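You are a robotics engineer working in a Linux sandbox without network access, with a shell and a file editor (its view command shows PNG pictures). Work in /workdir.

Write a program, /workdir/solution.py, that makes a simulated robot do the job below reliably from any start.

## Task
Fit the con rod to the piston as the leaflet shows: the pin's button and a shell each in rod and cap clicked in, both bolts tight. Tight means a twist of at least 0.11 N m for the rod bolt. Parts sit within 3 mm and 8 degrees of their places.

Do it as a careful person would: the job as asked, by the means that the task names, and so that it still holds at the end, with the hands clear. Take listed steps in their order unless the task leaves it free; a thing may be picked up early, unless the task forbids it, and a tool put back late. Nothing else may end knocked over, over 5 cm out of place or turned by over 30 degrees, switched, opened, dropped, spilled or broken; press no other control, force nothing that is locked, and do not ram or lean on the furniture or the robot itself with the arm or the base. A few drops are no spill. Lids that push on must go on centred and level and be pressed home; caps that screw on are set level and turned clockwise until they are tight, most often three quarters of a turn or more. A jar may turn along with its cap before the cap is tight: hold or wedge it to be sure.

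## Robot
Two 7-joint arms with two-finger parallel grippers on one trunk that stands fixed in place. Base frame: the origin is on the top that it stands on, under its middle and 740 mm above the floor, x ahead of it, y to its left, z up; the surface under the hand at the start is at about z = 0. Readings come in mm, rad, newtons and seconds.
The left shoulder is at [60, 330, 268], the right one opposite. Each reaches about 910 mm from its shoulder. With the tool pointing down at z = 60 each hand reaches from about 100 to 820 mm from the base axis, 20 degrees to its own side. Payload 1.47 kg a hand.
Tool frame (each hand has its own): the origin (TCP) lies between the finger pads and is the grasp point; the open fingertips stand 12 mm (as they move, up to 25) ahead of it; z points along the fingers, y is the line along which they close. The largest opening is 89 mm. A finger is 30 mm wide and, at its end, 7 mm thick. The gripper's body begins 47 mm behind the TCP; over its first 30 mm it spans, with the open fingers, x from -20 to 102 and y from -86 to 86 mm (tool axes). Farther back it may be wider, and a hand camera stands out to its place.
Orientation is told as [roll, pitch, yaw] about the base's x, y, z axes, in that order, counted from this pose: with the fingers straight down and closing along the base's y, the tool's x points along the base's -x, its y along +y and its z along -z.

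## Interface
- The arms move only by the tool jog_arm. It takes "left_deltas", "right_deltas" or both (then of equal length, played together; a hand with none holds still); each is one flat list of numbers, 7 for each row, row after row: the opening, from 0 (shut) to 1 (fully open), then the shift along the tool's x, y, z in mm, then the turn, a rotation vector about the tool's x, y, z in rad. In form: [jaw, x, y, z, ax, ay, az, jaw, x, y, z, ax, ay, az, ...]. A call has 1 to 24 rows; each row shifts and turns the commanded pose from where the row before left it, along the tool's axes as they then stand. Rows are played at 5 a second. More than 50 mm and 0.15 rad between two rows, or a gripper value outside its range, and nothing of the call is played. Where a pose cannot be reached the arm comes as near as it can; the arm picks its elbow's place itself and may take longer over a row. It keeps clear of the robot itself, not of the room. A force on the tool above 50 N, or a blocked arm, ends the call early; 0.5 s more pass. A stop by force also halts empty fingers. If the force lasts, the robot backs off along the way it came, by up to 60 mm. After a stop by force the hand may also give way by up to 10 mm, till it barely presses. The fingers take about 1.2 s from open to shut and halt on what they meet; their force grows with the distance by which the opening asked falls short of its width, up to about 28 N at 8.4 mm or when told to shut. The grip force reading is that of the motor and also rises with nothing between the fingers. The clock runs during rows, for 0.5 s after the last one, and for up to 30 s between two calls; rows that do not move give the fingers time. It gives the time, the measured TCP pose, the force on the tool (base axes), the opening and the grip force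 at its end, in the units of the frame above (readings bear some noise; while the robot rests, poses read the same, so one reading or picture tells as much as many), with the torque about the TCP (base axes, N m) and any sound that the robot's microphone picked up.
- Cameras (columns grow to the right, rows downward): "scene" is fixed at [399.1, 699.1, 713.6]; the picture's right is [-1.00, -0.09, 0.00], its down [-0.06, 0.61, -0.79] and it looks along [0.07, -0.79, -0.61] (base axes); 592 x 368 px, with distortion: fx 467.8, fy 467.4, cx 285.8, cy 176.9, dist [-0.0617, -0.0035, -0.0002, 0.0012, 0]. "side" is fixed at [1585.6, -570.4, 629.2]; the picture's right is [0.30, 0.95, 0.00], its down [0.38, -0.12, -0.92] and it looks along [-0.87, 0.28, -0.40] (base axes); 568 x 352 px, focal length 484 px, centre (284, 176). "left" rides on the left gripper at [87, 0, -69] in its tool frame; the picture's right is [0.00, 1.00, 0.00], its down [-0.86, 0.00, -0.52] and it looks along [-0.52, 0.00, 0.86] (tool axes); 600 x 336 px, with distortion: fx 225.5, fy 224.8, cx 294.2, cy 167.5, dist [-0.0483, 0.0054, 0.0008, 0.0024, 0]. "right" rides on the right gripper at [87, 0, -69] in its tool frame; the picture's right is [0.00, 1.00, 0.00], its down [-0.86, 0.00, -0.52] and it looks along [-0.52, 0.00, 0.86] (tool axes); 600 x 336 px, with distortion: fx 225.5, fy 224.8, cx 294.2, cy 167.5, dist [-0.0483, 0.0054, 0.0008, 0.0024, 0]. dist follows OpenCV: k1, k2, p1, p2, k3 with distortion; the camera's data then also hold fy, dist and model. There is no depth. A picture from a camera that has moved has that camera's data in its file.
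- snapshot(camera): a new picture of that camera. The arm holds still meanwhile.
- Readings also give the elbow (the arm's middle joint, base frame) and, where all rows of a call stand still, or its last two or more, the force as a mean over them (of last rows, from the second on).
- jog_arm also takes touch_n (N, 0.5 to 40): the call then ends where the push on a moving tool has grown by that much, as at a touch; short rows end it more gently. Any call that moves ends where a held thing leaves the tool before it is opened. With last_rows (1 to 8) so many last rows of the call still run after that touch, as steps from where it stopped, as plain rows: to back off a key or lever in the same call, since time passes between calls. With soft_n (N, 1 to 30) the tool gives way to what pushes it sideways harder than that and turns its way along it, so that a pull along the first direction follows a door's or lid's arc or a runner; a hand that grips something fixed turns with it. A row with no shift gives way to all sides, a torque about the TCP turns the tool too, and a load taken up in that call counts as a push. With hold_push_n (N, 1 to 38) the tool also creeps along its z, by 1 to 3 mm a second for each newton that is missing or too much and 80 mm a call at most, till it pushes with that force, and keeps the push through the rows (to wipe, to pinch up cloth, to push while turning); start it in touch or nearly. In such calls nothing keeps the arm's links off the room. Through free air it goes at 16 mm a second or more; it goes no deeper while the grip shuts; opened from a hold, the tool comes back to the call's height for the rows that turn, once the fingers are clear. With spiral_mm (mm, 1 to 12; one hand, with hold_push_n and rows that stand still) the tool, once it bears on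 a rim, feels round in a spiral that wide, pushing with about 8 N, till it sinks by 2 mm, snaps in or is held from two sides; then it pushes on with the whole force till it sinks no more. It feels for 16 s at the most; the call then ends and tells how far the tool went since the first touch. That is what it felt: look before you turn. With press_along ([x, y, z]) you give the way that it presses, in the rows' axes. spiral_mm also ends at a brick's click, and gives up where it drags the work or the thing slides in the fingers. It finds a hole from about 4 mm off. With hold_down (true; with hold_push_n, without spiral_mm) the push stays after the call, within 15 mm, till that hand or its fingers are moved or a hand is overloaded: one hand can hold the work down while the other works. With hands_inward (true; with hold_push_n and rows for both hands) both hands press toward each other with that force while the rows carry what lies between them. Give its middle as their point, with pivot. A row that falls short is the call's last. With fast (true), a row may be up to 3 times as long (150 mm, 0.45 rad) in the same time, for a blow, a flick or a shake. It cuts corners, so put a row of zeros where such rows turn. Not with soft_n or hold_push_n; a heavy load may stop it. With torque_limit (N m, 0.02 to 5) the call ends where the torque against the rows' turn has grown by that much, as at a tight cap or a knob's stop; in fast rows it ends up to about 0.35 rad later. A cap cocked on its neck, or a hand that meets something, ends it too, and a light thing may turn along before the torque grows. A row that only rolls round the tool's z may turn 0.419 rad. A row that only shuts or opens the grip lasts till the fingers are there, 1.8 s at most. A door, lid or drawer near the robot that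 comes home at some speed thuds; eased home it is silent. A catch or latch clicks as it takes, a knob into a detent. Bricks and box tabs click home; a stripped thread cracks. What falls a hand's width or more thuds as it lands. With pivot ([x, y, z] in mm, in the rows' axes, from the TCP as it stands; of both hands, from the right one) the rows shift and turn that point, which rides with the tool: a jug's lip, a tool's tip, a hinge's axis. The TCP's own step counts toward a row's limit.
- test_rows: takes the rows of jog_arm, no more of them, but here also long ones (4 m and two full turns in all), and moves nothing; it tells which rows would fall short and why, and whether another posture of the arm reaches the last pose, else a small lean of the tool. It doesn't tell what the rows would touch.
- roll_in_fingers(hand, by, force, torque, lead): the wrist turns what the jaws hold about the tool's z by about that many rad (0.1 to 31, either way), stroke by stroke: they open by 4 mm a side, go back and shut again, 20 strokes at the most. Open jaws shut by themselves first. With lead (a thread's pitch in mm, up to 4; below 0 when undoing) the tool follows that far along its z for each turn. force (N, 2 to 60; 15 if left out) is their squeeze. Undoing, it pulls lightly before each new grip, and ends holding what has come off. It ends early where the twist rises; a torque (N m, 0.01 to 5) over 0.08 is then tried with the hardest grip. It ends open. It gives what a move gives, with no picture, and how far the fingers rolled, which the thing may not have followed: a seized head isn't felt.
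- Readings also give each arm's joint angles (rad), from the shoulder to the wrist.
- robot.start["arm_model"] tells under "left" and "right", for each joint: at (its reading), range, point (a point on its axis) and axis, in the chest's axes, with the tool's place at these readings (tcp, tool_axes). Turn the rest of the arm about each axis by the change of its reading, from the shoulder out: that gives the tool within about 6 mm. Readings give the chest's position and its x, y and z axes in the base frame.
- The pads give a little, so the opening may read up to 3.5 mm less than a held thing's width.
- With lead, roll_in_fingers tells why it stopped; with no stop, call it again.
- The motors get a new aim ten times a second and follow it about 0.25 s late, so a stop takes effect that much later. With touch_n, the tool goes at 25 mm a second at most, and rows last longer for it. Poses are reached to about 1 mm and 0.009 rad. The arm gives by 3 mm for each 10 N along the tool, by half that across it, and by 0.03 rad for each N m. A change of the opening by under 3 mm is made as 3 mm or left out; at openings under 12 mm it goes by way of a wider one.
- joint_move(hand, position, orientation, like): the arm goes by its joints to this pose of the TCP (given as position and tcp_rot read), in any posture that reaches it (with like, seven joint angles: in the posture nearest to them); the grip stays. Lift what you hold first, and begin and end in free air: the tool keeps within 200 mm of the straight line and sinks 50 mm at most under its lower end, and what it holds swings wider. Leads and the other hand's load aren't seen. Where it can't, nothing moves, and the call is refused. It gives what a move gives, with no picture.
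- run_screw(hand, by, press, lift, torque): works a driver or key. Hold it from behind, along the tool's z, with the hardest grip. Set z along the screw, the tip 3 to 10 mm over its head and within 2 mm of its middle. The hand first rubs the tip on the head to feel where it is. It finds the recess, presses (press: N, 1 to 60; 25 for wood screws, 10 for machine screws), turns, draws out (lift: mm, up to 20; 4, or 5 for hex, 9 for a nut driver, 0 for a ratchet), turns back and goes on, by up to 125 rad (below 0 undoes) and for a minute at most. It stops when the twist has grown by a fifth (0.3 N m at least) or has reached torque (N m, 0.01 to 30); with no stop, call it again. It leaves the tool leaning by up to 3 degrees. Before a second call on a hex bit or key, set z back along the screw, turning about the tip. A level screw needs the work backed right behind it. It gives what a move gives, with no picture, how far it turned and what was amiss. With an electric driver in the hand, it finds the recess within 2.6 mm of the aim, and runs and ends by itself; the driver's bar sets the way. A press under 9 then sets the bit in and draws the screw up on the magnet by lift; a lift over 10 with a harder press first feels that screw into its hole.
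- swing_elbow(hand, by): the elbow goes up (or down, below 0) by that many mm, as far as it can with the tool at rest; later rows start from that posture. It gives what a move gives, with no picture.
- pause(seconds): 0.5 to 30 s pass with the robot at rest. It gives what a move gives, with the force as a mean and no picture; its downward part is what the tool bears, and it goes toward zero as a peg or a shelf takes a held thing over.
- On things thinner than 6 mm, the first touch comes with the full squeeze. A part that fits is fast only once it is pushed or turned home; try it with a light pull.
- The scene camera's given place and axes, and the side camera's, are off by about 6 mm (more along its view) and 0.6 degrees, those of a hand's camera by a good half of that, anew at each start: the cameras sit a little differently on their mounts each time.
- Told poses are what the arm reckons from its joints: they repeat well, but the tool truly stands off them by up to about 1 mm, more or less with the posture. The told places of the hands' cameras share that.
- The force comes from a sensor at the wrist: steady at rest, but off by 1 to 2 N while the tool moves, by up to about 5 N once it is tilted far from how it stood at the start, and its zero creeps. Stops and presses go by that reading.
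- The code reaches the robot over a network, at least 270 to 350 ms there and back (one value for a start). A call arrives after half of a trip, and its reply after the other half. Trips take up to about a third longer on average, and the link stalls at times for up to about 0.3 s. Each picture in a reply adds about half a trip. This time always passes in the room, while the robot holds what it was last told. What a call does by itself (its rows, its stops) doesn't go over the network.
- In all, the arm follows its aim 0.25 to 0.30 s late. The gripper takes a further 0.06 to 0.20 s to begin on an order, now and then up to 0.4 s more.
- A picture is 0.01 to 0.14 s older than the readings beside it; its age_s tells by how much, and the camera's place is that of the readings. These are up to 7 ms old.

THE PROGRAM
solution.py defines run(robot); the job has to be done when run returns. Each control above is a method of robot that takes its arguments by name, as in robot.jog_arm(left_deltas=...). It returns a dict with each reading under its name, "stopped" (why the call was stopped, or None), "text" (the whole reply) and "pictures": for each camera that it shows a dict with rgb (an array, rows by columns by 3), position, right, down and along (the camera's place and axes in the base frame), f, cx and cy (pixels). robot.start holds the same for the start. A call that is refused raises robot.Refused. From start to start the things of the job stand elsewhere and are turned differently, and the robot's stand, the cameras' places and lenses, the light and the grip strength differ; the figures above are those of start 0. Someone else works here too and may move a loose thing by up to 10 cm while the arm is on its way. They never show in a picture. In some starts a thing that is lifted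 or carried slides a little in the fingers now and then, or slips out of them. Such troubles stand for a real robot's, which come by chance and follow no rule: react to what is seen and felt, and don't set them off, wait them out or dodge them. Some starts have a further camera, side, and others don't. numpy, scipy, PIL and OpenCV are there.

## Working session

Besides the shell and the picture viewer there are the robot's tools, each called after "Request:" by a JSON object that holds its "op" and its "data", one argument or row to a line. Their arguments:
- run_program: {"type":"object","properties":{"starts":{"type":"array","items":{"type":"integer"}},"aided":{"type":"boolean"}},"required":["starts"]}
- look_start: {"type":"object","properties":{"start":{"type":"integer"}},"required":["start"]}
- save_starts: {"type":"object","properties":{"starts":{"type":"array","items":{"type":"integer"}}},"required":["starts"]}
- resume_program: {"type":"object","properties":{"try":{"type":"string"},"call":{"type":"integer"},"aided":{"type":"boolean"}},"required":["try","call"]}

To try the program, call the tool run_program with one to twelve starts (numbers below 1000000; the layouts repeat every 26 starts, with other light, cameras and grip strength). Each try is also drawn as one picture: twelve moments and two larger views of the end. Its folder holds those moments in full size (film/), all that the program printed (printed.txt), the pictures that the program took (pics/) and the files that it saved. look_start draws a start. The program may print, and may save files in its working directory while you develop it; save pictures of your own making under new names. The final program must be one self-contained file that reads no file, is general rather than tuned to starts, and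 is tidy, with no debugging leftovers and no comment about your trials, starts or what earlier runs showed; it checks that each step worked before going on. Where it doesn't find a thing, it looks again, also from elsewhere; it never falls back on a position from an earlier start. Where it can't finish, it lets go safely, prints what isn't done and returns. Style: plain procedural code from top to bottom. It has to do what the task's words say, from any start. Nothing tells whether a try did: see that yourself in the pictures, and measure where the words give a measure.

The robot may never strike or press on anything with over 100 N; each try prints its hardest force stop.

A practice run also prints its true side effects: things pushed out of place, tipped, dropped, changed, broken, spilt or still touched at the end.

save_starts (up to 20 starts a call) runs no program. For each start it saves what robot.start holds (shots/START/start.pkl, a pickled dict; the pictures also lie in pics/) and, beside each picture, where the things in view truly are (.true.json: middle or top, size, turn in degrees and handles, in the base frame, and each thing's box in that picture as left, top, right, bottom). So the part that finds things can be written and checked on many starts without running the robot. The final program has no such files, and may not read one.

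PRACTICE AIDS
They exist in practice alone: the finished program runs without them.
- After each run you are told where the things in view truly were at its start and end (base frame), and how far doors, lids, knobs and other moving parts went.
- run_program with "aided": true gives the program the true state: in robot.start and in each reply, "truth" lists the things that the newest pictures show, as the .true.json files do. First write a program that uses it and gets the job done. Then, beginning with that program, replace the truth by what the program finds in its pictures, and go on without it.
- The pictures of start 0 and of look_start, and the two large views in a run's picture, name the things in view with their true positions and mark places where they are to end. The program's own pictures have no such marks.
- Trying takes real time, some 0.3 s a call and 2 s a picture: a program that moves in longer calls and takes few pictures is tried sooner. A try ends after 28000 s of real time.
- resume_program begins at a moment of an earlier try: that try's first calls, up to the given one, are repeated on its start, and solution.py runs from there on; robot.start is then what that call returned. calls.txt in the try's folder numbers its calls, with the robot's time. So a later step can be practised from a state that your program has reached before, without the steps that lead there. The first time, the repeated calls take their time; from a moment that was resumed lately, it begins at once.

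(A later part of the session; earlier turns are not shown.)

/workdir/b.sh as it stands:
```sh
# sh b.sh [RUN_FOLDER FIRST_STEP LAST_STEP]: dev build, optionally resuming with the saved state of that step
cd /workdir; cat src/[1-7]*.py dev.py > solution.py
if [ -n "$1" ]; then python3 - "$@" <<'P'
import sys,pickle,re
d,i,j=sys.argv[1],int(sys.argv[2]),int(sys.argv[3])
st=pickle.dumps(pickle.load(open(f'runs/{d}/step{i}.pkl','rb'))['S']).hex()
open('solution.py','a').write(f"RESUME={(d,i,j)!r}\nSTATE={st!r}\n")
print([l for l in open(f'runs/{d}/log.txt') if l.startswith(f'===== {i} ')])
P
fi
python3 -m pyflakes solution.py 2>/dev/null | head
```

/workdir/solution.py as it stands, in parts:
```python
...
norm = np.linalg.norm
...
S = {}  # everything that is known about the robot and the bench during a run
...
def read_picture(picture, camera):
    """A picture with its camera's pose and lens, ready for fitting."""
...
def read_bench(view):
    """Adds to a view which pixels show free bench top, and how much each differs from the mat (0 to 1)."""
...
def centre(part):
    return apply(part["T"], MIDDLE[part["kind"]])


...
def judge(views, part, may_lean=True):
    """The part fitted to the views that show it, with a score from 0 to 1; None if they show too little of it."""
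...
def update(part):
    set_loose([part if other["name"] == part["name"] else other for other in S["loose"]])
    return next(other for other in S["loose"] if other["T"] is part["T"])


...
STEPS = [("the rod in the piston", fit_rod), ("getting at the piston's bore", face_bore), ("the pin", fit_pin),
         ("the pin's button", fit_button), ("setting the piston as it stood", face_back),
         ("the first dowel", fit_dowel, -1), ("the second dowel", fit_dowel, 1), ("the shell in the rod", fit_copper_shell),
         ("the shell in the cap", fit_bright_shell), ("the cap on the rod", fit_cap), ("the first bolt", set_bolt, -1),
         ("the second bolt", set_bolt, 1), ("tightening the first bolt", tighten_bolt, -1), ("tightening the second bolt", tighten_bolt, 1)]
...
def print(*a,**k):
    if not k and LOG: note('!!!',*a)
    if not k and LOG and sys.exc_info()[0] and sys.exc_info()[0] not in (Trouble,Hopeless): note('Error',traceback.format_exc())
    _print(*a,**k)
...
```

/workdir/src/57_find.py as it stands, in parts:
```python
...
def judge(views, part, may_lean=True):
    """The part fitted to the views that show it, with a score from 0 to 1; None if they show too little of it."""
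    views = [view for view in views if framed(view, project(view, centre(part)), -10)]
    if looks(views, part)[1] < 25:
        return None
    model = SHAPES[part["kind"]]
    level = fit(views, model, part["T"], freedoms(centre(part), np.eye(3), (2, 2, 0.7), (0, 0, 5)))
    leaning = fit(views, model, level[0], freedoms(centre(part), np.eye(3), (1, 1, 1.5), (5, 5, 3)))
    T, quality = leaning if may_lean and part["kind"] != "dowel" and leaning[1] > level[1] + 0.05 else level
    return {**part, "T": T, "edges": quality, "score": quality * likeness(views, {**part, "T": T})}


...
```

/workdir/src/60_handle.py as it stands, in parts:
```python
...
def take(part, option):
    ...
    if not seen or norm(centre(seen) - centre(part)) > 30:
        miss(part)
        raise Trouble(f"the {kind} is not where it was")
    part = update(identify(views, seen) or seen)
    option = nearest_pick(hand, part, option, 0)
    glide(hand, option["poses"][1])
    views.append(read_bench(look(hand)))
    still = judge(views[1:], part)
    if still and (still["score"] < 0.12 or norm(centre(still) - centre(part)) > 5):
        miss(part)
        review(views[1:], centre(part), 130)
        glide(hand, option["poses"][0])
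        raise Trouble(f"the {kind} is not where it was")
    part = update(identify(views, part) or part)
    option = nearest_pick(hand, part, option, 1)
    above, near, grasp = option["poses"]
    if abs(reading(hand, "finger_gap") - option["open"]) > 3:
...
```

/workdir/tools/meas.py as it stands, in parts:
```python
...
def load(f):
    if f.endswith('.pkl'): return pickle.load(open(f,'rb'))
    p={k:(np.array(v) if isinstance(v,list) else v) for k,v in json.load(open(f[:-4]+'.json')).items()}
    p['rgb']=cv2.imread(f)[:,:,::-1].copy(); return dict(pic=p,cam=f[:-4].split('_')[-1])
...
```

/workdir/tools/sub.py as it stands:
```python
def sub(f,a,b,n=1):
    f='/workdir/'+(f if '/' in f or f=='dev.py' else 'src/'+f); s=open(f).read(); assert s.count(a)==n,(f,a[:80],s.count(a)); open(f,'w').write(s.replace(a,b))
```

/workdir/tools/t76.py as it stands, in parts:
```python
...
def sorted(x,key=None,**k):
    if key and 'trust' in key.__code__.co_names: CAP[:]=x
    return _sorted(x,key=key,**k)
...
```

```bash
cd /workdir && cat > t93.py <<'E'
import pickle,sys,time,glob,re
src=open('solution.py').read()
exec(src.split('# ---------------- development')[0])
np.set_printoptions(precision=2,suppress=True,linewidth=170)
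NAMES={'rod':'con rod','pin':'gudgeon pin','button':'pin button','dowel':'ring dowel','copper shell':'copper bearing shell','bright shell':'bright bearing shell','cap':'rod cap','lined cap':'rod cap','bolt':'rod bolt'}
for run_ in sorted(glob.glob('runs/05[1567]_*'))+sorted(glob.glob('runs/04[689]_*')):
    L=open(run_+'/log.txt').read().split('\n')
    for i,l in enumerate(L):
        m=re.search(r'the (\w+( shell| cap)?) is not where it was',l)
        if not m: continue
        prev=[x for x in L[max(i-6,0):i] if re.match(r'\d+ ',x)]
        if 'jog_a' not in prev[-1]: continue
        n=int([x for x in prev if 'snapshot' in x][-1].split()[0])
        try: d=pickle.load(open(run_+'/views/%03d.pkl'%n,'rb'))
        except Exception: continue
        S.update(d['S']); S['reply']=d['reply']
        v=d['view']; v={**v,**{k:x for k,x in read_picture({'rgb':cv2.imdecode(v['rgb'],1),'f':1,'cx':0,'cy':0},v['camera']).items() if k in('rgb','light','slants')}}
        k=m.group(1); p=min((p for p in S['loose'] if p['kind']==k),key=lambda p:norm(centre(p)-v['tool'][:3,3]))
        s=judge([read_bench(v)],p); t=[norm(t['centre']-centre(p)) for t in d['truth'] or [] if t['name']==NAMES[k]]
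        print(run_[5:],n,k,'score %.2f edges %.2f off %.1f'%(s['score'],s['edges'],norm(centre(s)-centre(p))) if s else None,'true dist',np.round(t))
E
python3 t93.py
```

```text
051_start261 226 copper shell score 0.00 edges 0.02 off 0.7 true dist [54.]
051_start262 158 dowel score 0.00 edges 0.03 off 0.0 true dist [295.  69.]
051_start281 298 dowel score 0.10 edges 0.48 off 3.8 true dist [  2. 408.]
055_start297 55 rod score 0.11 edges 0.46 off 0.6 true dist [1.]
055_start297 67 rod score 0.11 edges 0.47 off 0.4 true dist [1.]
055_start297 83 rod score 0.10 edges 0.46 off 0.2 true dist [1.]
055_start297 105 rod score 0.09 edges 0.49 off 0.6 true dist [0.]
055_start299 279 dowel score 0.00 edges 0.03 off 0.4 true dist [211.  78.]
055_start309 357 copper shell score 0.00 edges 0.03 off 0.6 true dist [65.]
055_start310 257 copper shell score 0.12 edges 0.85 off 0.3 true dist [1.]
056_start307 13 dowel score 0.00 edges 0.05 off 1.1 true dist [ 58. 403.]
057_start299 37 dowel score 0.10 edges 0.55 off 0.2 true dist [464.   2.]
057_start299 168 dowel score 0.09 edges 0.55 off 0.5 true dist [464.   1.]
057_start299 277 dowel score 0.10 edges 0.55 off 0.3 true dist [463.   1.]
057_start299 624 dowel score 0.08 edges 0.46 off 0.3 true dist [463.   1.]
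057_start299 765 dowel score 0.09 edges 0.61 off 0.2 true dist [463.   0.]
046_start161 254 copper shell score 0.02 edges 0.17 off 5.1 true dist [49.]
046_start167 1171 bright shell score 0.00 edges 0.04 off 1.9 true dist [86.]
048_start182 208 dowel score 0.00 edges 0.07 off 1.6 true dist [515.  62.]
049_start218 194 dowel score 0.00 edges 0.01 off 0.3 true dist [314.  61.]
049_start220 259 bright shell score 0.00 edges 0.03 off 0.5 true dist [91.]
049_start222 190 dowel score 0.00 edges 0.02 off 0.5 true dist [ 68. 302.]
```

```bash
cd /workdir && cat > /tmp/e.py <<'E'
exec(open('tools/sub.py').read())
sub('60_handle.py','''(still["score"] < 0.12 or norm''','''(still["score"] * still["edges"] < 0.02 or norm''')
sub('57_find.py','''    """The part fitted to the views that show it, with a score from 0 to 1; None if they show too little of it."""''','''    """The part fitted to the views that show it, with scores from 0 to 1 for its edges and for all of it; None if too little of it shows."""''')
E
python3 /tmp/e.py; sh b.sh 055_start299 6 7
```

```text
['===== 6 the second dowel call 385 676s\n']
```

Request:
{"op": "resume_program", "data": {
  "try": "055_start299",
  "call": 385,
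  "aided": true
}}

```text
start 299: the program ran to its end; ended at 960 s after 74 calls; force stops 0; side effects: none; picture: runs/058_start299/film.png
truly, at the start (base frame, mm): con rod middle [666.0, -241.0, 12.0], turned 31.0 degrees; gudgeon pin middle [312.0, 0.0, 26.0], turned 135.0 degrees; rod cap middle [377.0, -348.0, 17.0], turned -173.0 degrees; ring dowel middle [234.0, -258.0, 8.0], turned 28.0 degrees; ring dowel middle [100.0, -96.0, 8.0], turned -169.0 degrees; pin button middle [312.0, -99.0, 9.0], turned -96.0 degrees; copper bearing shell middle [784.0, -334.0, 13.0], turned -167.0 degrees; bright bearing shell middle [452.0, -84.0, 13.0], turned -42.0 degrees; rod bolt middle [157.0, -139.0, 6.0], turned 91.0 degrees; rod bolt middle [279.0, 174.0, 6.0], turned 159.0 degrees; leaflet middle [323.0, -609.0, 133.0], turned 114.0 degrees; slipper piston middle [382.0, -184.0, 45.0], turned 135.0 degrees
truly, at the end (base frame, mm): con rod middle [382.0, -184.0, 115.0], turned -45.0 degrees; rod cap middle [377.0, -348.0, 17.0], turned -173.0 degrees; ring dowel middle [407.0, -208.0, 196.0], turned 153.0 degrees; ring dowel middle [359.0, -160.0, 196.0], turned 120.0 degrees; pin button middle [404.0, -161.0, 54.0], turned -45.0 degrees; copper bearing shell middle [784.0, -334.0, 13.0], turned -167.0 degrees; bright bearing shell middle [452.0, -84.0, 13.0], turned -42.0 degrees; rod bolt middle [157.0, -139.0, 6.0], turned 91.0 degrees; rod bolt middle [279.0, 174.0, 6.0], turned 159.0 degrees; slipper piston middle [381.0, -184.0, 45.0], turned 135.0 degrees
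```

```bash
cd /workdir && sed -n 1,94p src/10_kin.py && cat src/65_fit_in.py
```

```text
import numpy as np
import cv2
from scipy.spatial.transform import Rotation
from scipy.spatial.distance import cdist
from scipy import ndimage

# ----------------------------------------------------------------------------------------------
# Geometry helpers. Poses are 4 x 4 matrices, lengths are in mm.
# ----------------------------------------------------------------------------------------------
EX, EY, EZ = np.eye(3)
DOWN = np.diag([-1.0, 1.0, -1.0])
HANDS = ("left", "right")
OTHER = {"left": "right", "right": "left"}
rad = np.radians
norm = np.linalg.norm


def unit(v):
    v = np.asarray(v, float)
    return v / np.maximum(norm(v, axis=-1, keepdims=True), 1e-12)


def rot(vector):
    return Rotation.from_rotvec(np.asarray(vector, float)).as_matrix()


def rotvec(R):
    return Rotation.from_matrix(R).as_rotvec()


def frame(p=(0, 0, 0), R=None):
    T = np.eye(4)
    T[:3, 3] = p
    if R is not None:
        T[:3, :3] = R
    return T


def shift(x=0.0, y=0.0, z=0.0):
    return frame((x, y, z))


def turn(axis, angle):
    return frame(R=rot(unit(axis) * angle))


def inv(T):
    return frame(-T[:3, :3].T @ T[:3, 3], T[:3, :3].T)


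def apply(T, points):
    return np.asarray(points, float) @ T[:3, :3].T + T[:3, 3]


def moved(T, offset):
    return frame(T[:3, 3] + offset, T[:3, :3])


def axes(z, y):
    """The rotation with this z axis whose y axis lies nearest to y."""
    z = unit(z)
    x = unit(np.cross(y, z))
    return np.stack([x, np.cross(z, x), z], axis=1)


def heading(angle):
    return np.array([np.cos(angle), np.sin(angle), 0.0])


def gap_between(A, B):
    return norm(A[:3, 3] - B[:3, 3]), norm(rotvec(A[:3, :3].T @ B[:3, :3]))


def blend(A, B, s):
    R = A[:3, :3] @ rot(s * rotvec(A[:3, :3].T @ B[:3, :3]))
    return frame((1 - s) * A[:3, 3] + s * B[:3, 3], R)


# ----------------------------------------------------------------------------------------------
# Arm kinematics. Joint vectors are in the right arm's sense; MIRROR converts the left arm's.
# ----------------------------------------------------------------------------------------------
MIRROR = {"left": np.array([-1.0, 1, -1, 1, -1, 1, -1]), "right": np.ones(7)}
SHOULDER = {"left": np.array([60.0, 330, 268]), "right": np.array([60.0, -330, 268])}
UPPER_ARM = np.array([52.5, 0, 293.0])
FOREARM = np.array([-77.5, 0, 342.5])
WRIST = np.array([-76.0, 0, 246.8])
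FLANGE_TO_TOOL = np.diag([-1.0, -1.0, 1.0])
Q_LOW = np.array([-3.054, -2.024, -3.054, -0.052, -3.054, -1.658, -3.054])
Q_HIGH = np.array([3.054, 2.059, 3.054, 3.159, 3.054, 3.106, 3.054])


def about(axis, angles):
    """Rotations about y (axis 1) or z (axis 2) for an array of angles."""
    c, s = np.cos(angles), np.sin(angles)


# ----------------------------------------------------------------------------------------------
# Putting parts into their seats
# ----------------------------------------------------------------------------------------------
# How far each thing in the fixture may have shifted and turned since it was last seen, along and about its own axes.
PLAY = {"fixture": ((0, 0, 0), (0, 0, 0)), "piston": ((0.3, 0.3, 0), (0, 0, 1.0)), "rod": ((0.5, 0.7, 0.5), (0.4, 0.4, 1.0)),
        "pin": ((0.3, 0.3, 1.0), (0, 0, 0)), "lined cap": ((0.5, 0.5, 0.5), (0.5, 0.5, 1.0))}
# For each part: the push at which its way in ends (N), how far beyond that end it is told to go, and how far short it may stop (mm).
STROKES = {"rod": (6, 5, 9), "pin": (6, 0, 4), "button": (5, 3, 5.5), "dowel": (4, 3, 2.5), "copper shell": (4, 3, 2.5),
           "bright shell": (4, 3, 2.5), "lined cap": (7, 5, 2.5), "bolt": (5, 0, 8)}
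BOSS_PLAY, PIN_PLAY = rad(4.8), rad(1.5)  # how far the rod turns before the piston follows, without the pin and with it
LEADING = {**{kind: (0, 0, 0) for kind in STROKES}, "pin": (0, 0, -31.3), "dowel": (0, 0, -8), "bolt": (0, 0, -47.7)}


def fitted(name):
    return S["fitted"][name][1]


def set_fitted(name, kind, T):
    S["fitted"][name] = kind, T
    if kind in ("rod", "lined cap", "bolt"):
        S["obstacles"][name] = boxes(kind, T)


def fitted_prisms(but=None):
    return [p for name, (kind, T) in S["fitted"].items() if name not in ("leaflet", but) for p in placed(T, PRISMS[kind])]


def refresh(view):
    """Fits the things in the fixture to a view, and gives the shift by which this arm in this posture sees them all."""
    names = [name for name in PLAY if name in S["fitted"]]
    blocks = [freedoms(view["tool"][:3, 3], np.eye(3), (0.8, 0.8, 0.8), (0.15, 0.15, 0.15))]
    blocks += [freedoms(fitted(name)[:3, 3], fitted(name)[:3, :3], *PLAY[name]) for name in names]

    def only(*numbers):
        return np.concatenate([ways * (number in numbers) for number, ways in enumerate(blocks)])

    sights = [(view, SHAPES[name], fitted(name), only(0, number), view["gripper"] + fitted_prisms(name)) for number, name in enumerate(names, 1)]
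    amount, quality = max((align(sights, search) for search in (False, True)), key=lambda found: found[1])
    if quality < 0.15:
        return np.eye(4)
    for number, name in enumerate(names, 1):
        set_fitted(name, name, displaced(fitted(name), amount @ only(number)))
    return displaced(view["tool"], amount @ only(0)) @ inv(view["tool"])


def in_fixture(name, offset):
    """A seat on a thing in the fixture: a function that gives its pose, as a view shows it if one is passed."""
    return lambda view=None: (refresh(view) if view else np.eye(4)) @ fitted(name) @ offset


def in_cap(view=None):
    """The seat of the shell in the cap, which lies level on the bench."""
    cap = find("cap")
    if view:
        level = lying("cap", 0, centre(cap), np.arctan2(cap["T"][1, 0], cap["T"][0, 0]))
        seen = judge([read_bench(view)], {**cap, "T": level["T"]}, may_lean=False)
        if seen and seen["score"] < 0.12:
            review([view], centre(cap), 130)
            raise Trouble("the cap is not where it was")
        set_loose([seen if seen and part is cap else part for part in S["loose"]])
    return known("cap")["T"] @ UPSIDE_DOWN


def feel(hand, way, push, radius):
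    """Presses along a way and feels round in a spiral until what the hand holds sinks in."""
    play(hand, [np.r_[S["jaw"][hand], np.zeros(6)]] * 2, hold_push_n=push, spiral_mm=radius, press_along=(way @ pose(hand)[:3, :3]).tolist())
    S["aim"][hand] = pose(hand)


def snapped():
    return any("snap" in sound or "click" in sound for sound in S["heard"])


def lead_in(hand, kind, seat, spin):
    """Aims what a hand holds at its seat and leads it in; tells whether it went in, or else draws it back."""
    way, (push, beyond, slack) = WAYS[kind], STROKES[kind]
    there = seat()

    def tool_at(station):
        return there @ spin @ station @ inv(S["held"][hand]["part"])

    def short():
        return (inv(there) @ pose(hand) @ S["held"][hand]["part"])[2, 3] - way[-1][2, 3]

    for attempt in range(3):
        for _ in range(3):
            glide(hand, tool_at(way[0]), step=12, touch_n=12)
            there = seat(examine(hand))
            if np.all(np.less(gap_between(pose(hand), tool_at(way[0])), (3, 0.06))):
                break
        glide(hand, tool_at(way[0]))
        if len(way) > 2 and line(hand, tool_at(way[1]), step=8, touch_n=6):
            continue
        settle(hand, tool_at(way[-2]), apply(S["held"][hand]["part"], LEADING[kind]))
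        play(hand, rows_between(hand, tool_at(way[-2]), tool_at(shift(z=-beyond) @ way[-1]), 3), touch_n=push)
        if short() > slack and kind != "rod":
            feel(hand, -there[:3, 2], push + 2, 2.5 + attempt)
        for firm in (12, 17) if kind == "button" and short() <= slack else ():
            if not snapped():
                line(hand, moved(pose(hand), -(firm + 6) * there[:3, 2]), step=2, touch_n=firm)
        if short() <= slack:
            return True
        glide(hand, moved(commanded(hand), (way[-2][2, 3] - way[-1][2, 3] - short() + 6) * there[:3, 2]), step=6)
    glide(hand, tool_at(way[0]), step=12)
    return False


def may_be_in(kind, seat):
    """Whether a part that has left the fingers was right above its seat then, or well inside one that lies level."""
    place = apply(inv(seat), S["places"][kind][0]) - MIDDLE[kind]
    halfway = (WAYS[kind][-2][2, 3] + WAYS[kind][-1][2, 3]) / 2
    return norm(place[:2]) < 10 + SIZE[kind] / 8 and (seat[2, 2] > 0.9 or place[2] < halfway)


def insert(name, kind, seat):
    """Fetches a part, leads it into its seat, lets go and notes where it was left.

    A part that will not go in is put down, to be taken anew. If one slips out at its seat, the next press tells whether it fell in."""
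    option = fetch(kind, seat())
    hand, S["heard"] = option["hand"], []
    try:
        went_in = lead_in(take_up(option), kind, seat, option["turn"])
    except Trouble:
        if hand in S["held"] or not may_be_in(kind, seat()):
            raise
        went_in = True
    if not went_in:
        glide(hand, option["poses"][0], step=12)
        put_down(hand, prospects(kind, seat()))
        raise Trouble(f"the {kind} did not go into its seat")
    left_at = inv(seat()) @ pose(hand) @ S["held"][hand]["part"] if hand in S["held"] else WAYS[kind][-1]
    let_go(hand, option["hold"]["open"])
    set_fitted(name, kind, seat() @ shift(z=left_at[2, 3]))
    S["to fit"].remove(kind)
    glide(hand, pose(hand) @ shift(z=-55), step=12)


def missing(name):
    """Notes that a part is not in its seat after all, and gives the trouble to raise."""
    kind, T = S["fitted"].pop(name)
    S["obstacles"].pop(name, None)
    S["to fit"].append(kind)
    lose(kind, T[:3, 3])
    return Trouble(f"the {kind} is not in its seat")


def press(name, kind, seat, tips, push):
    """Inserts a part if it is not there yet, and presses shut fingertips on it along its seat's axis; tells how far short of its place it then is."""
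    if name not in S["fitted"]:
        insert(name, kind, seat)
    way = [shift(z=max((inv(seat()) @ fitted(name))[2, 3], 0) + 9), shift()]
    turns = SPINS[kind] if kind in ROUND else [np.eye(4)]
    option = cheapest([{**o, "cost": o["cost"] + hold["cost"]} for hold in tips for o in place_options(seat(), turns, way, hold, S["fitted"])])
    if not option:
        raise Hopeless(f"no hand gets to the {kind} to press it")
    set_gap(option["hand"], 0)
    hand, first = take_up(option), option["poses"][0]
    there = seat(look(hand))
    aim, end = (there @ option["turn"] @ station @ inv(option["hold"]["part"]) for station in way)
    glide(hand, aim, step=12, touch_n=12)
    settle(hand, aim)
    near, deep = (moved(end, height * there[:3, 2]) for height in (6, -push - 3))
    if not play(hand, rows_between(hand, aim, near, 2.5), touch_n=push):
        play(hand, rows_between(hand, near, deep, max(1.2, (push + 10) / 23)), touch_n=push)
    short = (pose(hand)[:3, 3] - end[:3, 3]) @ there[:3, 2]
    set_fitted(name, kind, seat() @ shift(z=max(short, 0)))
    glide(hand, aim, first, step=10)
    if short < -4:
        raise missing(name)
    return short


def push_home(name, kind, seat, tips, pushes):
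    """Presses a part, more firmly each time, until it stands home."""
    if all(press(name, kind, seat, tips, push) > 2.8 for push in pushes):
        raise Hopeless(f"the {kind} does not go home")
    set_fitted(name, kind, seat())


def click_home(kind, seat, presses):
    """Gives a part one press after the other, until it has been heard to snap in and stands home."""
    for tips, push in presses:
        if press(kind, kind, seat, tips, push) < 3 and snapped():
            return set_fitted(kind, kind, seat())
    raise Hopeless(f"the {kind} did not click in")


def turned_round():
    """Whether the piston stands the other way round than it did at first."""
    return (inv(S["F"]) @ fitted("piston"))[0, 0] < 0


def lower_rod(hand, down):
    """Sets the rod down on its rests, and tells whether it got there.

    A piston that hangs on it may land on the rim of its ring; it is then lifted again and swung a little aside."""
    for attempt in range(12):
        aim = frame(down[:3, 3], rot(0.004 * min(attempt, 4) * heading(2.4 * attempt)) @ down[:3, :3])
        line(hand, moved(aim, 18 * EZ), step=4, touch_n=30)
        settle(hand, moved(aim, 18 * EZ))
        line(hand, moved(aim, -4 * EZ), step=2, touch_n=14)
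        if pose(hand)[2, 3] > down[2, 3] + 2.5:
            feel(hand, -EZ, 8, 3)
        if pose(hand)[2, 3] < down[2, 3] + 2.5:
            return True
    return False


def turn_round():
    """Lifts the rod off its rests by its big end, turns it half round and sets it down again; the piston goes along.

    Without the pin, the small end drives the piston between its bosses, with some play that has to be made up for."""
    seat, hold = in_fixture("rod", np.eye(4)), holds((0, 0, -25.4), EY, -EZ, 11, 24, (0,), margin=5)[0]
    options = []
    for half in (np.pi, -np.pi):
        angles = [*np.linspace(0, half, 4), half + np.sign(half) * (PIN_PLAY if "pin" in S["fitted"] else BOSS_PLAY), half]
        way = [shift(z=60), shift(), *[shift(z=18) @ turn(EZ, angle) for angle in angles], HALF_TURN, shift(z=60) @ HALF_TURN]
        for G in SPINS["rod"]:
            poses = [seat() @ G @ station @ inv(hold["part"]) for station in way]
            options.append({"poses": poses, "cost": passage(poses, [hold["width"]], ASSEMBLY)})
    option = cheapest(options)
    if not option:
        raise Hopeless("no hand gets to the rod to turn it")
    set_gap(option["hand"], hold["open"])
    hand, planned = take_up(option), seat()
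    above, grasp, *turning, down, _ = seat(look(hand)) @ inv(planned) @ np.array(option["poses"])
    glide(hand, above, blend(above, grasp, 0.7))
    settle(hand, blend(above, grasp, 0.7))
    if line(hand, grasp, step=4, touch_n=5) or abs(set_gap(hand, 0) - hold["width"] + 1) > 4:
        set_gap(hand, hold["open"])
        line(hand, above)
        raise Trouble("the fingers did not get hold of the rod")
    for _ in range(2):
        line(hand, turning[0], step=4, touch_n=30)
    stopped = line(hand, *turning[1:], torque_limit=1.0)
    if reading(hand, "finger_gap") < hold["width"] - 7:
        line(hand, moved(pose(hand), 60 * EZ), step=12)
        raise Hopeless("the rod has left the fingers while it was turned")
    if stopped:
        line(hand, turning[0])
        down = grasp
    seated = lower_rod(hand, down)
    set_gap(hand, hold["open"])
    line(hand, moved(pose(hand), 60 * EZ), step=12)
    if not seated:
        raise Hopeless("the rod does not go back onto its rests")
    if stopped:
        raise Trouble(f"the rod could not be turned ({stopped})")
    for name in {"piston", "rod", "pin", "button"} & set(S["fitted"]):
        set_fitted(name, name, S["F"] @ HALF_TURN @ inv(S["F"]) @ fitted(name))


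def tighten(name, seat):
    """Turns a bolt down by its head, and tells whether the twist rose to what is asked."""
    hold = holds((0, 0, 13.8), EX, -EZ, 11, 15, (0,), margin=6)[0]
    option = cheapest(place_options(seat(), SPINS["bolt"], [shift(z=45), shift()], hold, [name]))
    if not option:
        raise Hopeless(f"no hand gets to the {name}")
    set_gap(option["hand"], hold["open"])
    hand = take_up(option)
    glide(hand, option["poses"][1])
    there = seat(look(hand))
    proud = (inv(seat()) @ fitted(name))[2, 3]
    grasp = there @ option["turn"] @ inv(hold["part"])
    glide(hand, moved(grasp, (proud + 22) * EZ))
    settle(hand, moved(grasp, (proud + 22) * EZ))
    for _ in range(5):
        line(hand, frame(grasp[:3, 3] + proud * EZ, commanded(hand)[:3, :3]), step=3, touch_n=5)
        reply = call("roll_in_fingers", hand=hand, by=20, force=15, torque=0.16, lead=1.25)
        S["aim"][hand], S["jaw"][hand] = pose(hand), reading(hand, "finger_gap") / FULL_GAP
        tight = "rose to the torque" in (reply["stopped"] or "")
        set_gap(hand, hold["open"])
        if tight:
            break
        proud = max(proud - 3.2, 0)
    glide(hand, moved(pose(hand), 50 * EZ), step=12)
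    return tight
```

```bash
cd /workdir && cat > /tmp/e.py <<'E'
s=open('src/10_kin.py').read()
if not s.startswith('"""'):
    s='''"""Fits a con rod to a piston: rod, pin, button, two dowels, a shell each in rod and cap, the cap and two bolts.

The parts are found by fitting their shapes to the hand cameras' pictures. Each is taken, looked at in the fingers,
led into its seat and pressed home, and the press tells whether it is there. The steps are listed in STEPS."""
'''+s
open('src/10_kin.py','w').write(s)
E
python3 /tmp/e.py; cat > c.sh <<'E'
cd /workdir; cat src/[1-7]*.py > solution.py; python3 -m pyflakes solution.py
python3 - <<'P'
import ast,re
s=open('solution.py').read(); t=ast.parse(s)
names=[n.name for n in t.body if isinstance(n,(ast.FunctionDef,ast.ClassDef))]
for n in t.body:
    if isinstance(n,ast.Assign):
        names+=[x.id for tg in n.targets for x in ast.walk(tg) if isinstance(x,ast.Name)]
print('unused:',[n for n in names if len(re.findall(r'\b'+n+r'\b',s))<2],'dups:',[n for n in set(names) if names.count(n)>1],'lines',s.count('\n'),'longest',max(map(len,s.split('\n'))))
print(re.findall(r'.*(?:open\(|pickle|truth|print\().*',s))
P
E
sh c.sh
```

```text
unused: [] dups: [] lines 2412 longest 171
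['            print("a view is left out:", trouble)', '            print(f"{name}: {trouble}; trying again")', '                print(f"clearing the {hand} hand: {trouble}")', '        print("The rod is fitted to the piston.")', '        print(f"Stopped: {trouble}. Not done:", ", ".join(step[0] for step in STEPS[done:]))']
python3.13: No module named pyflakes
```

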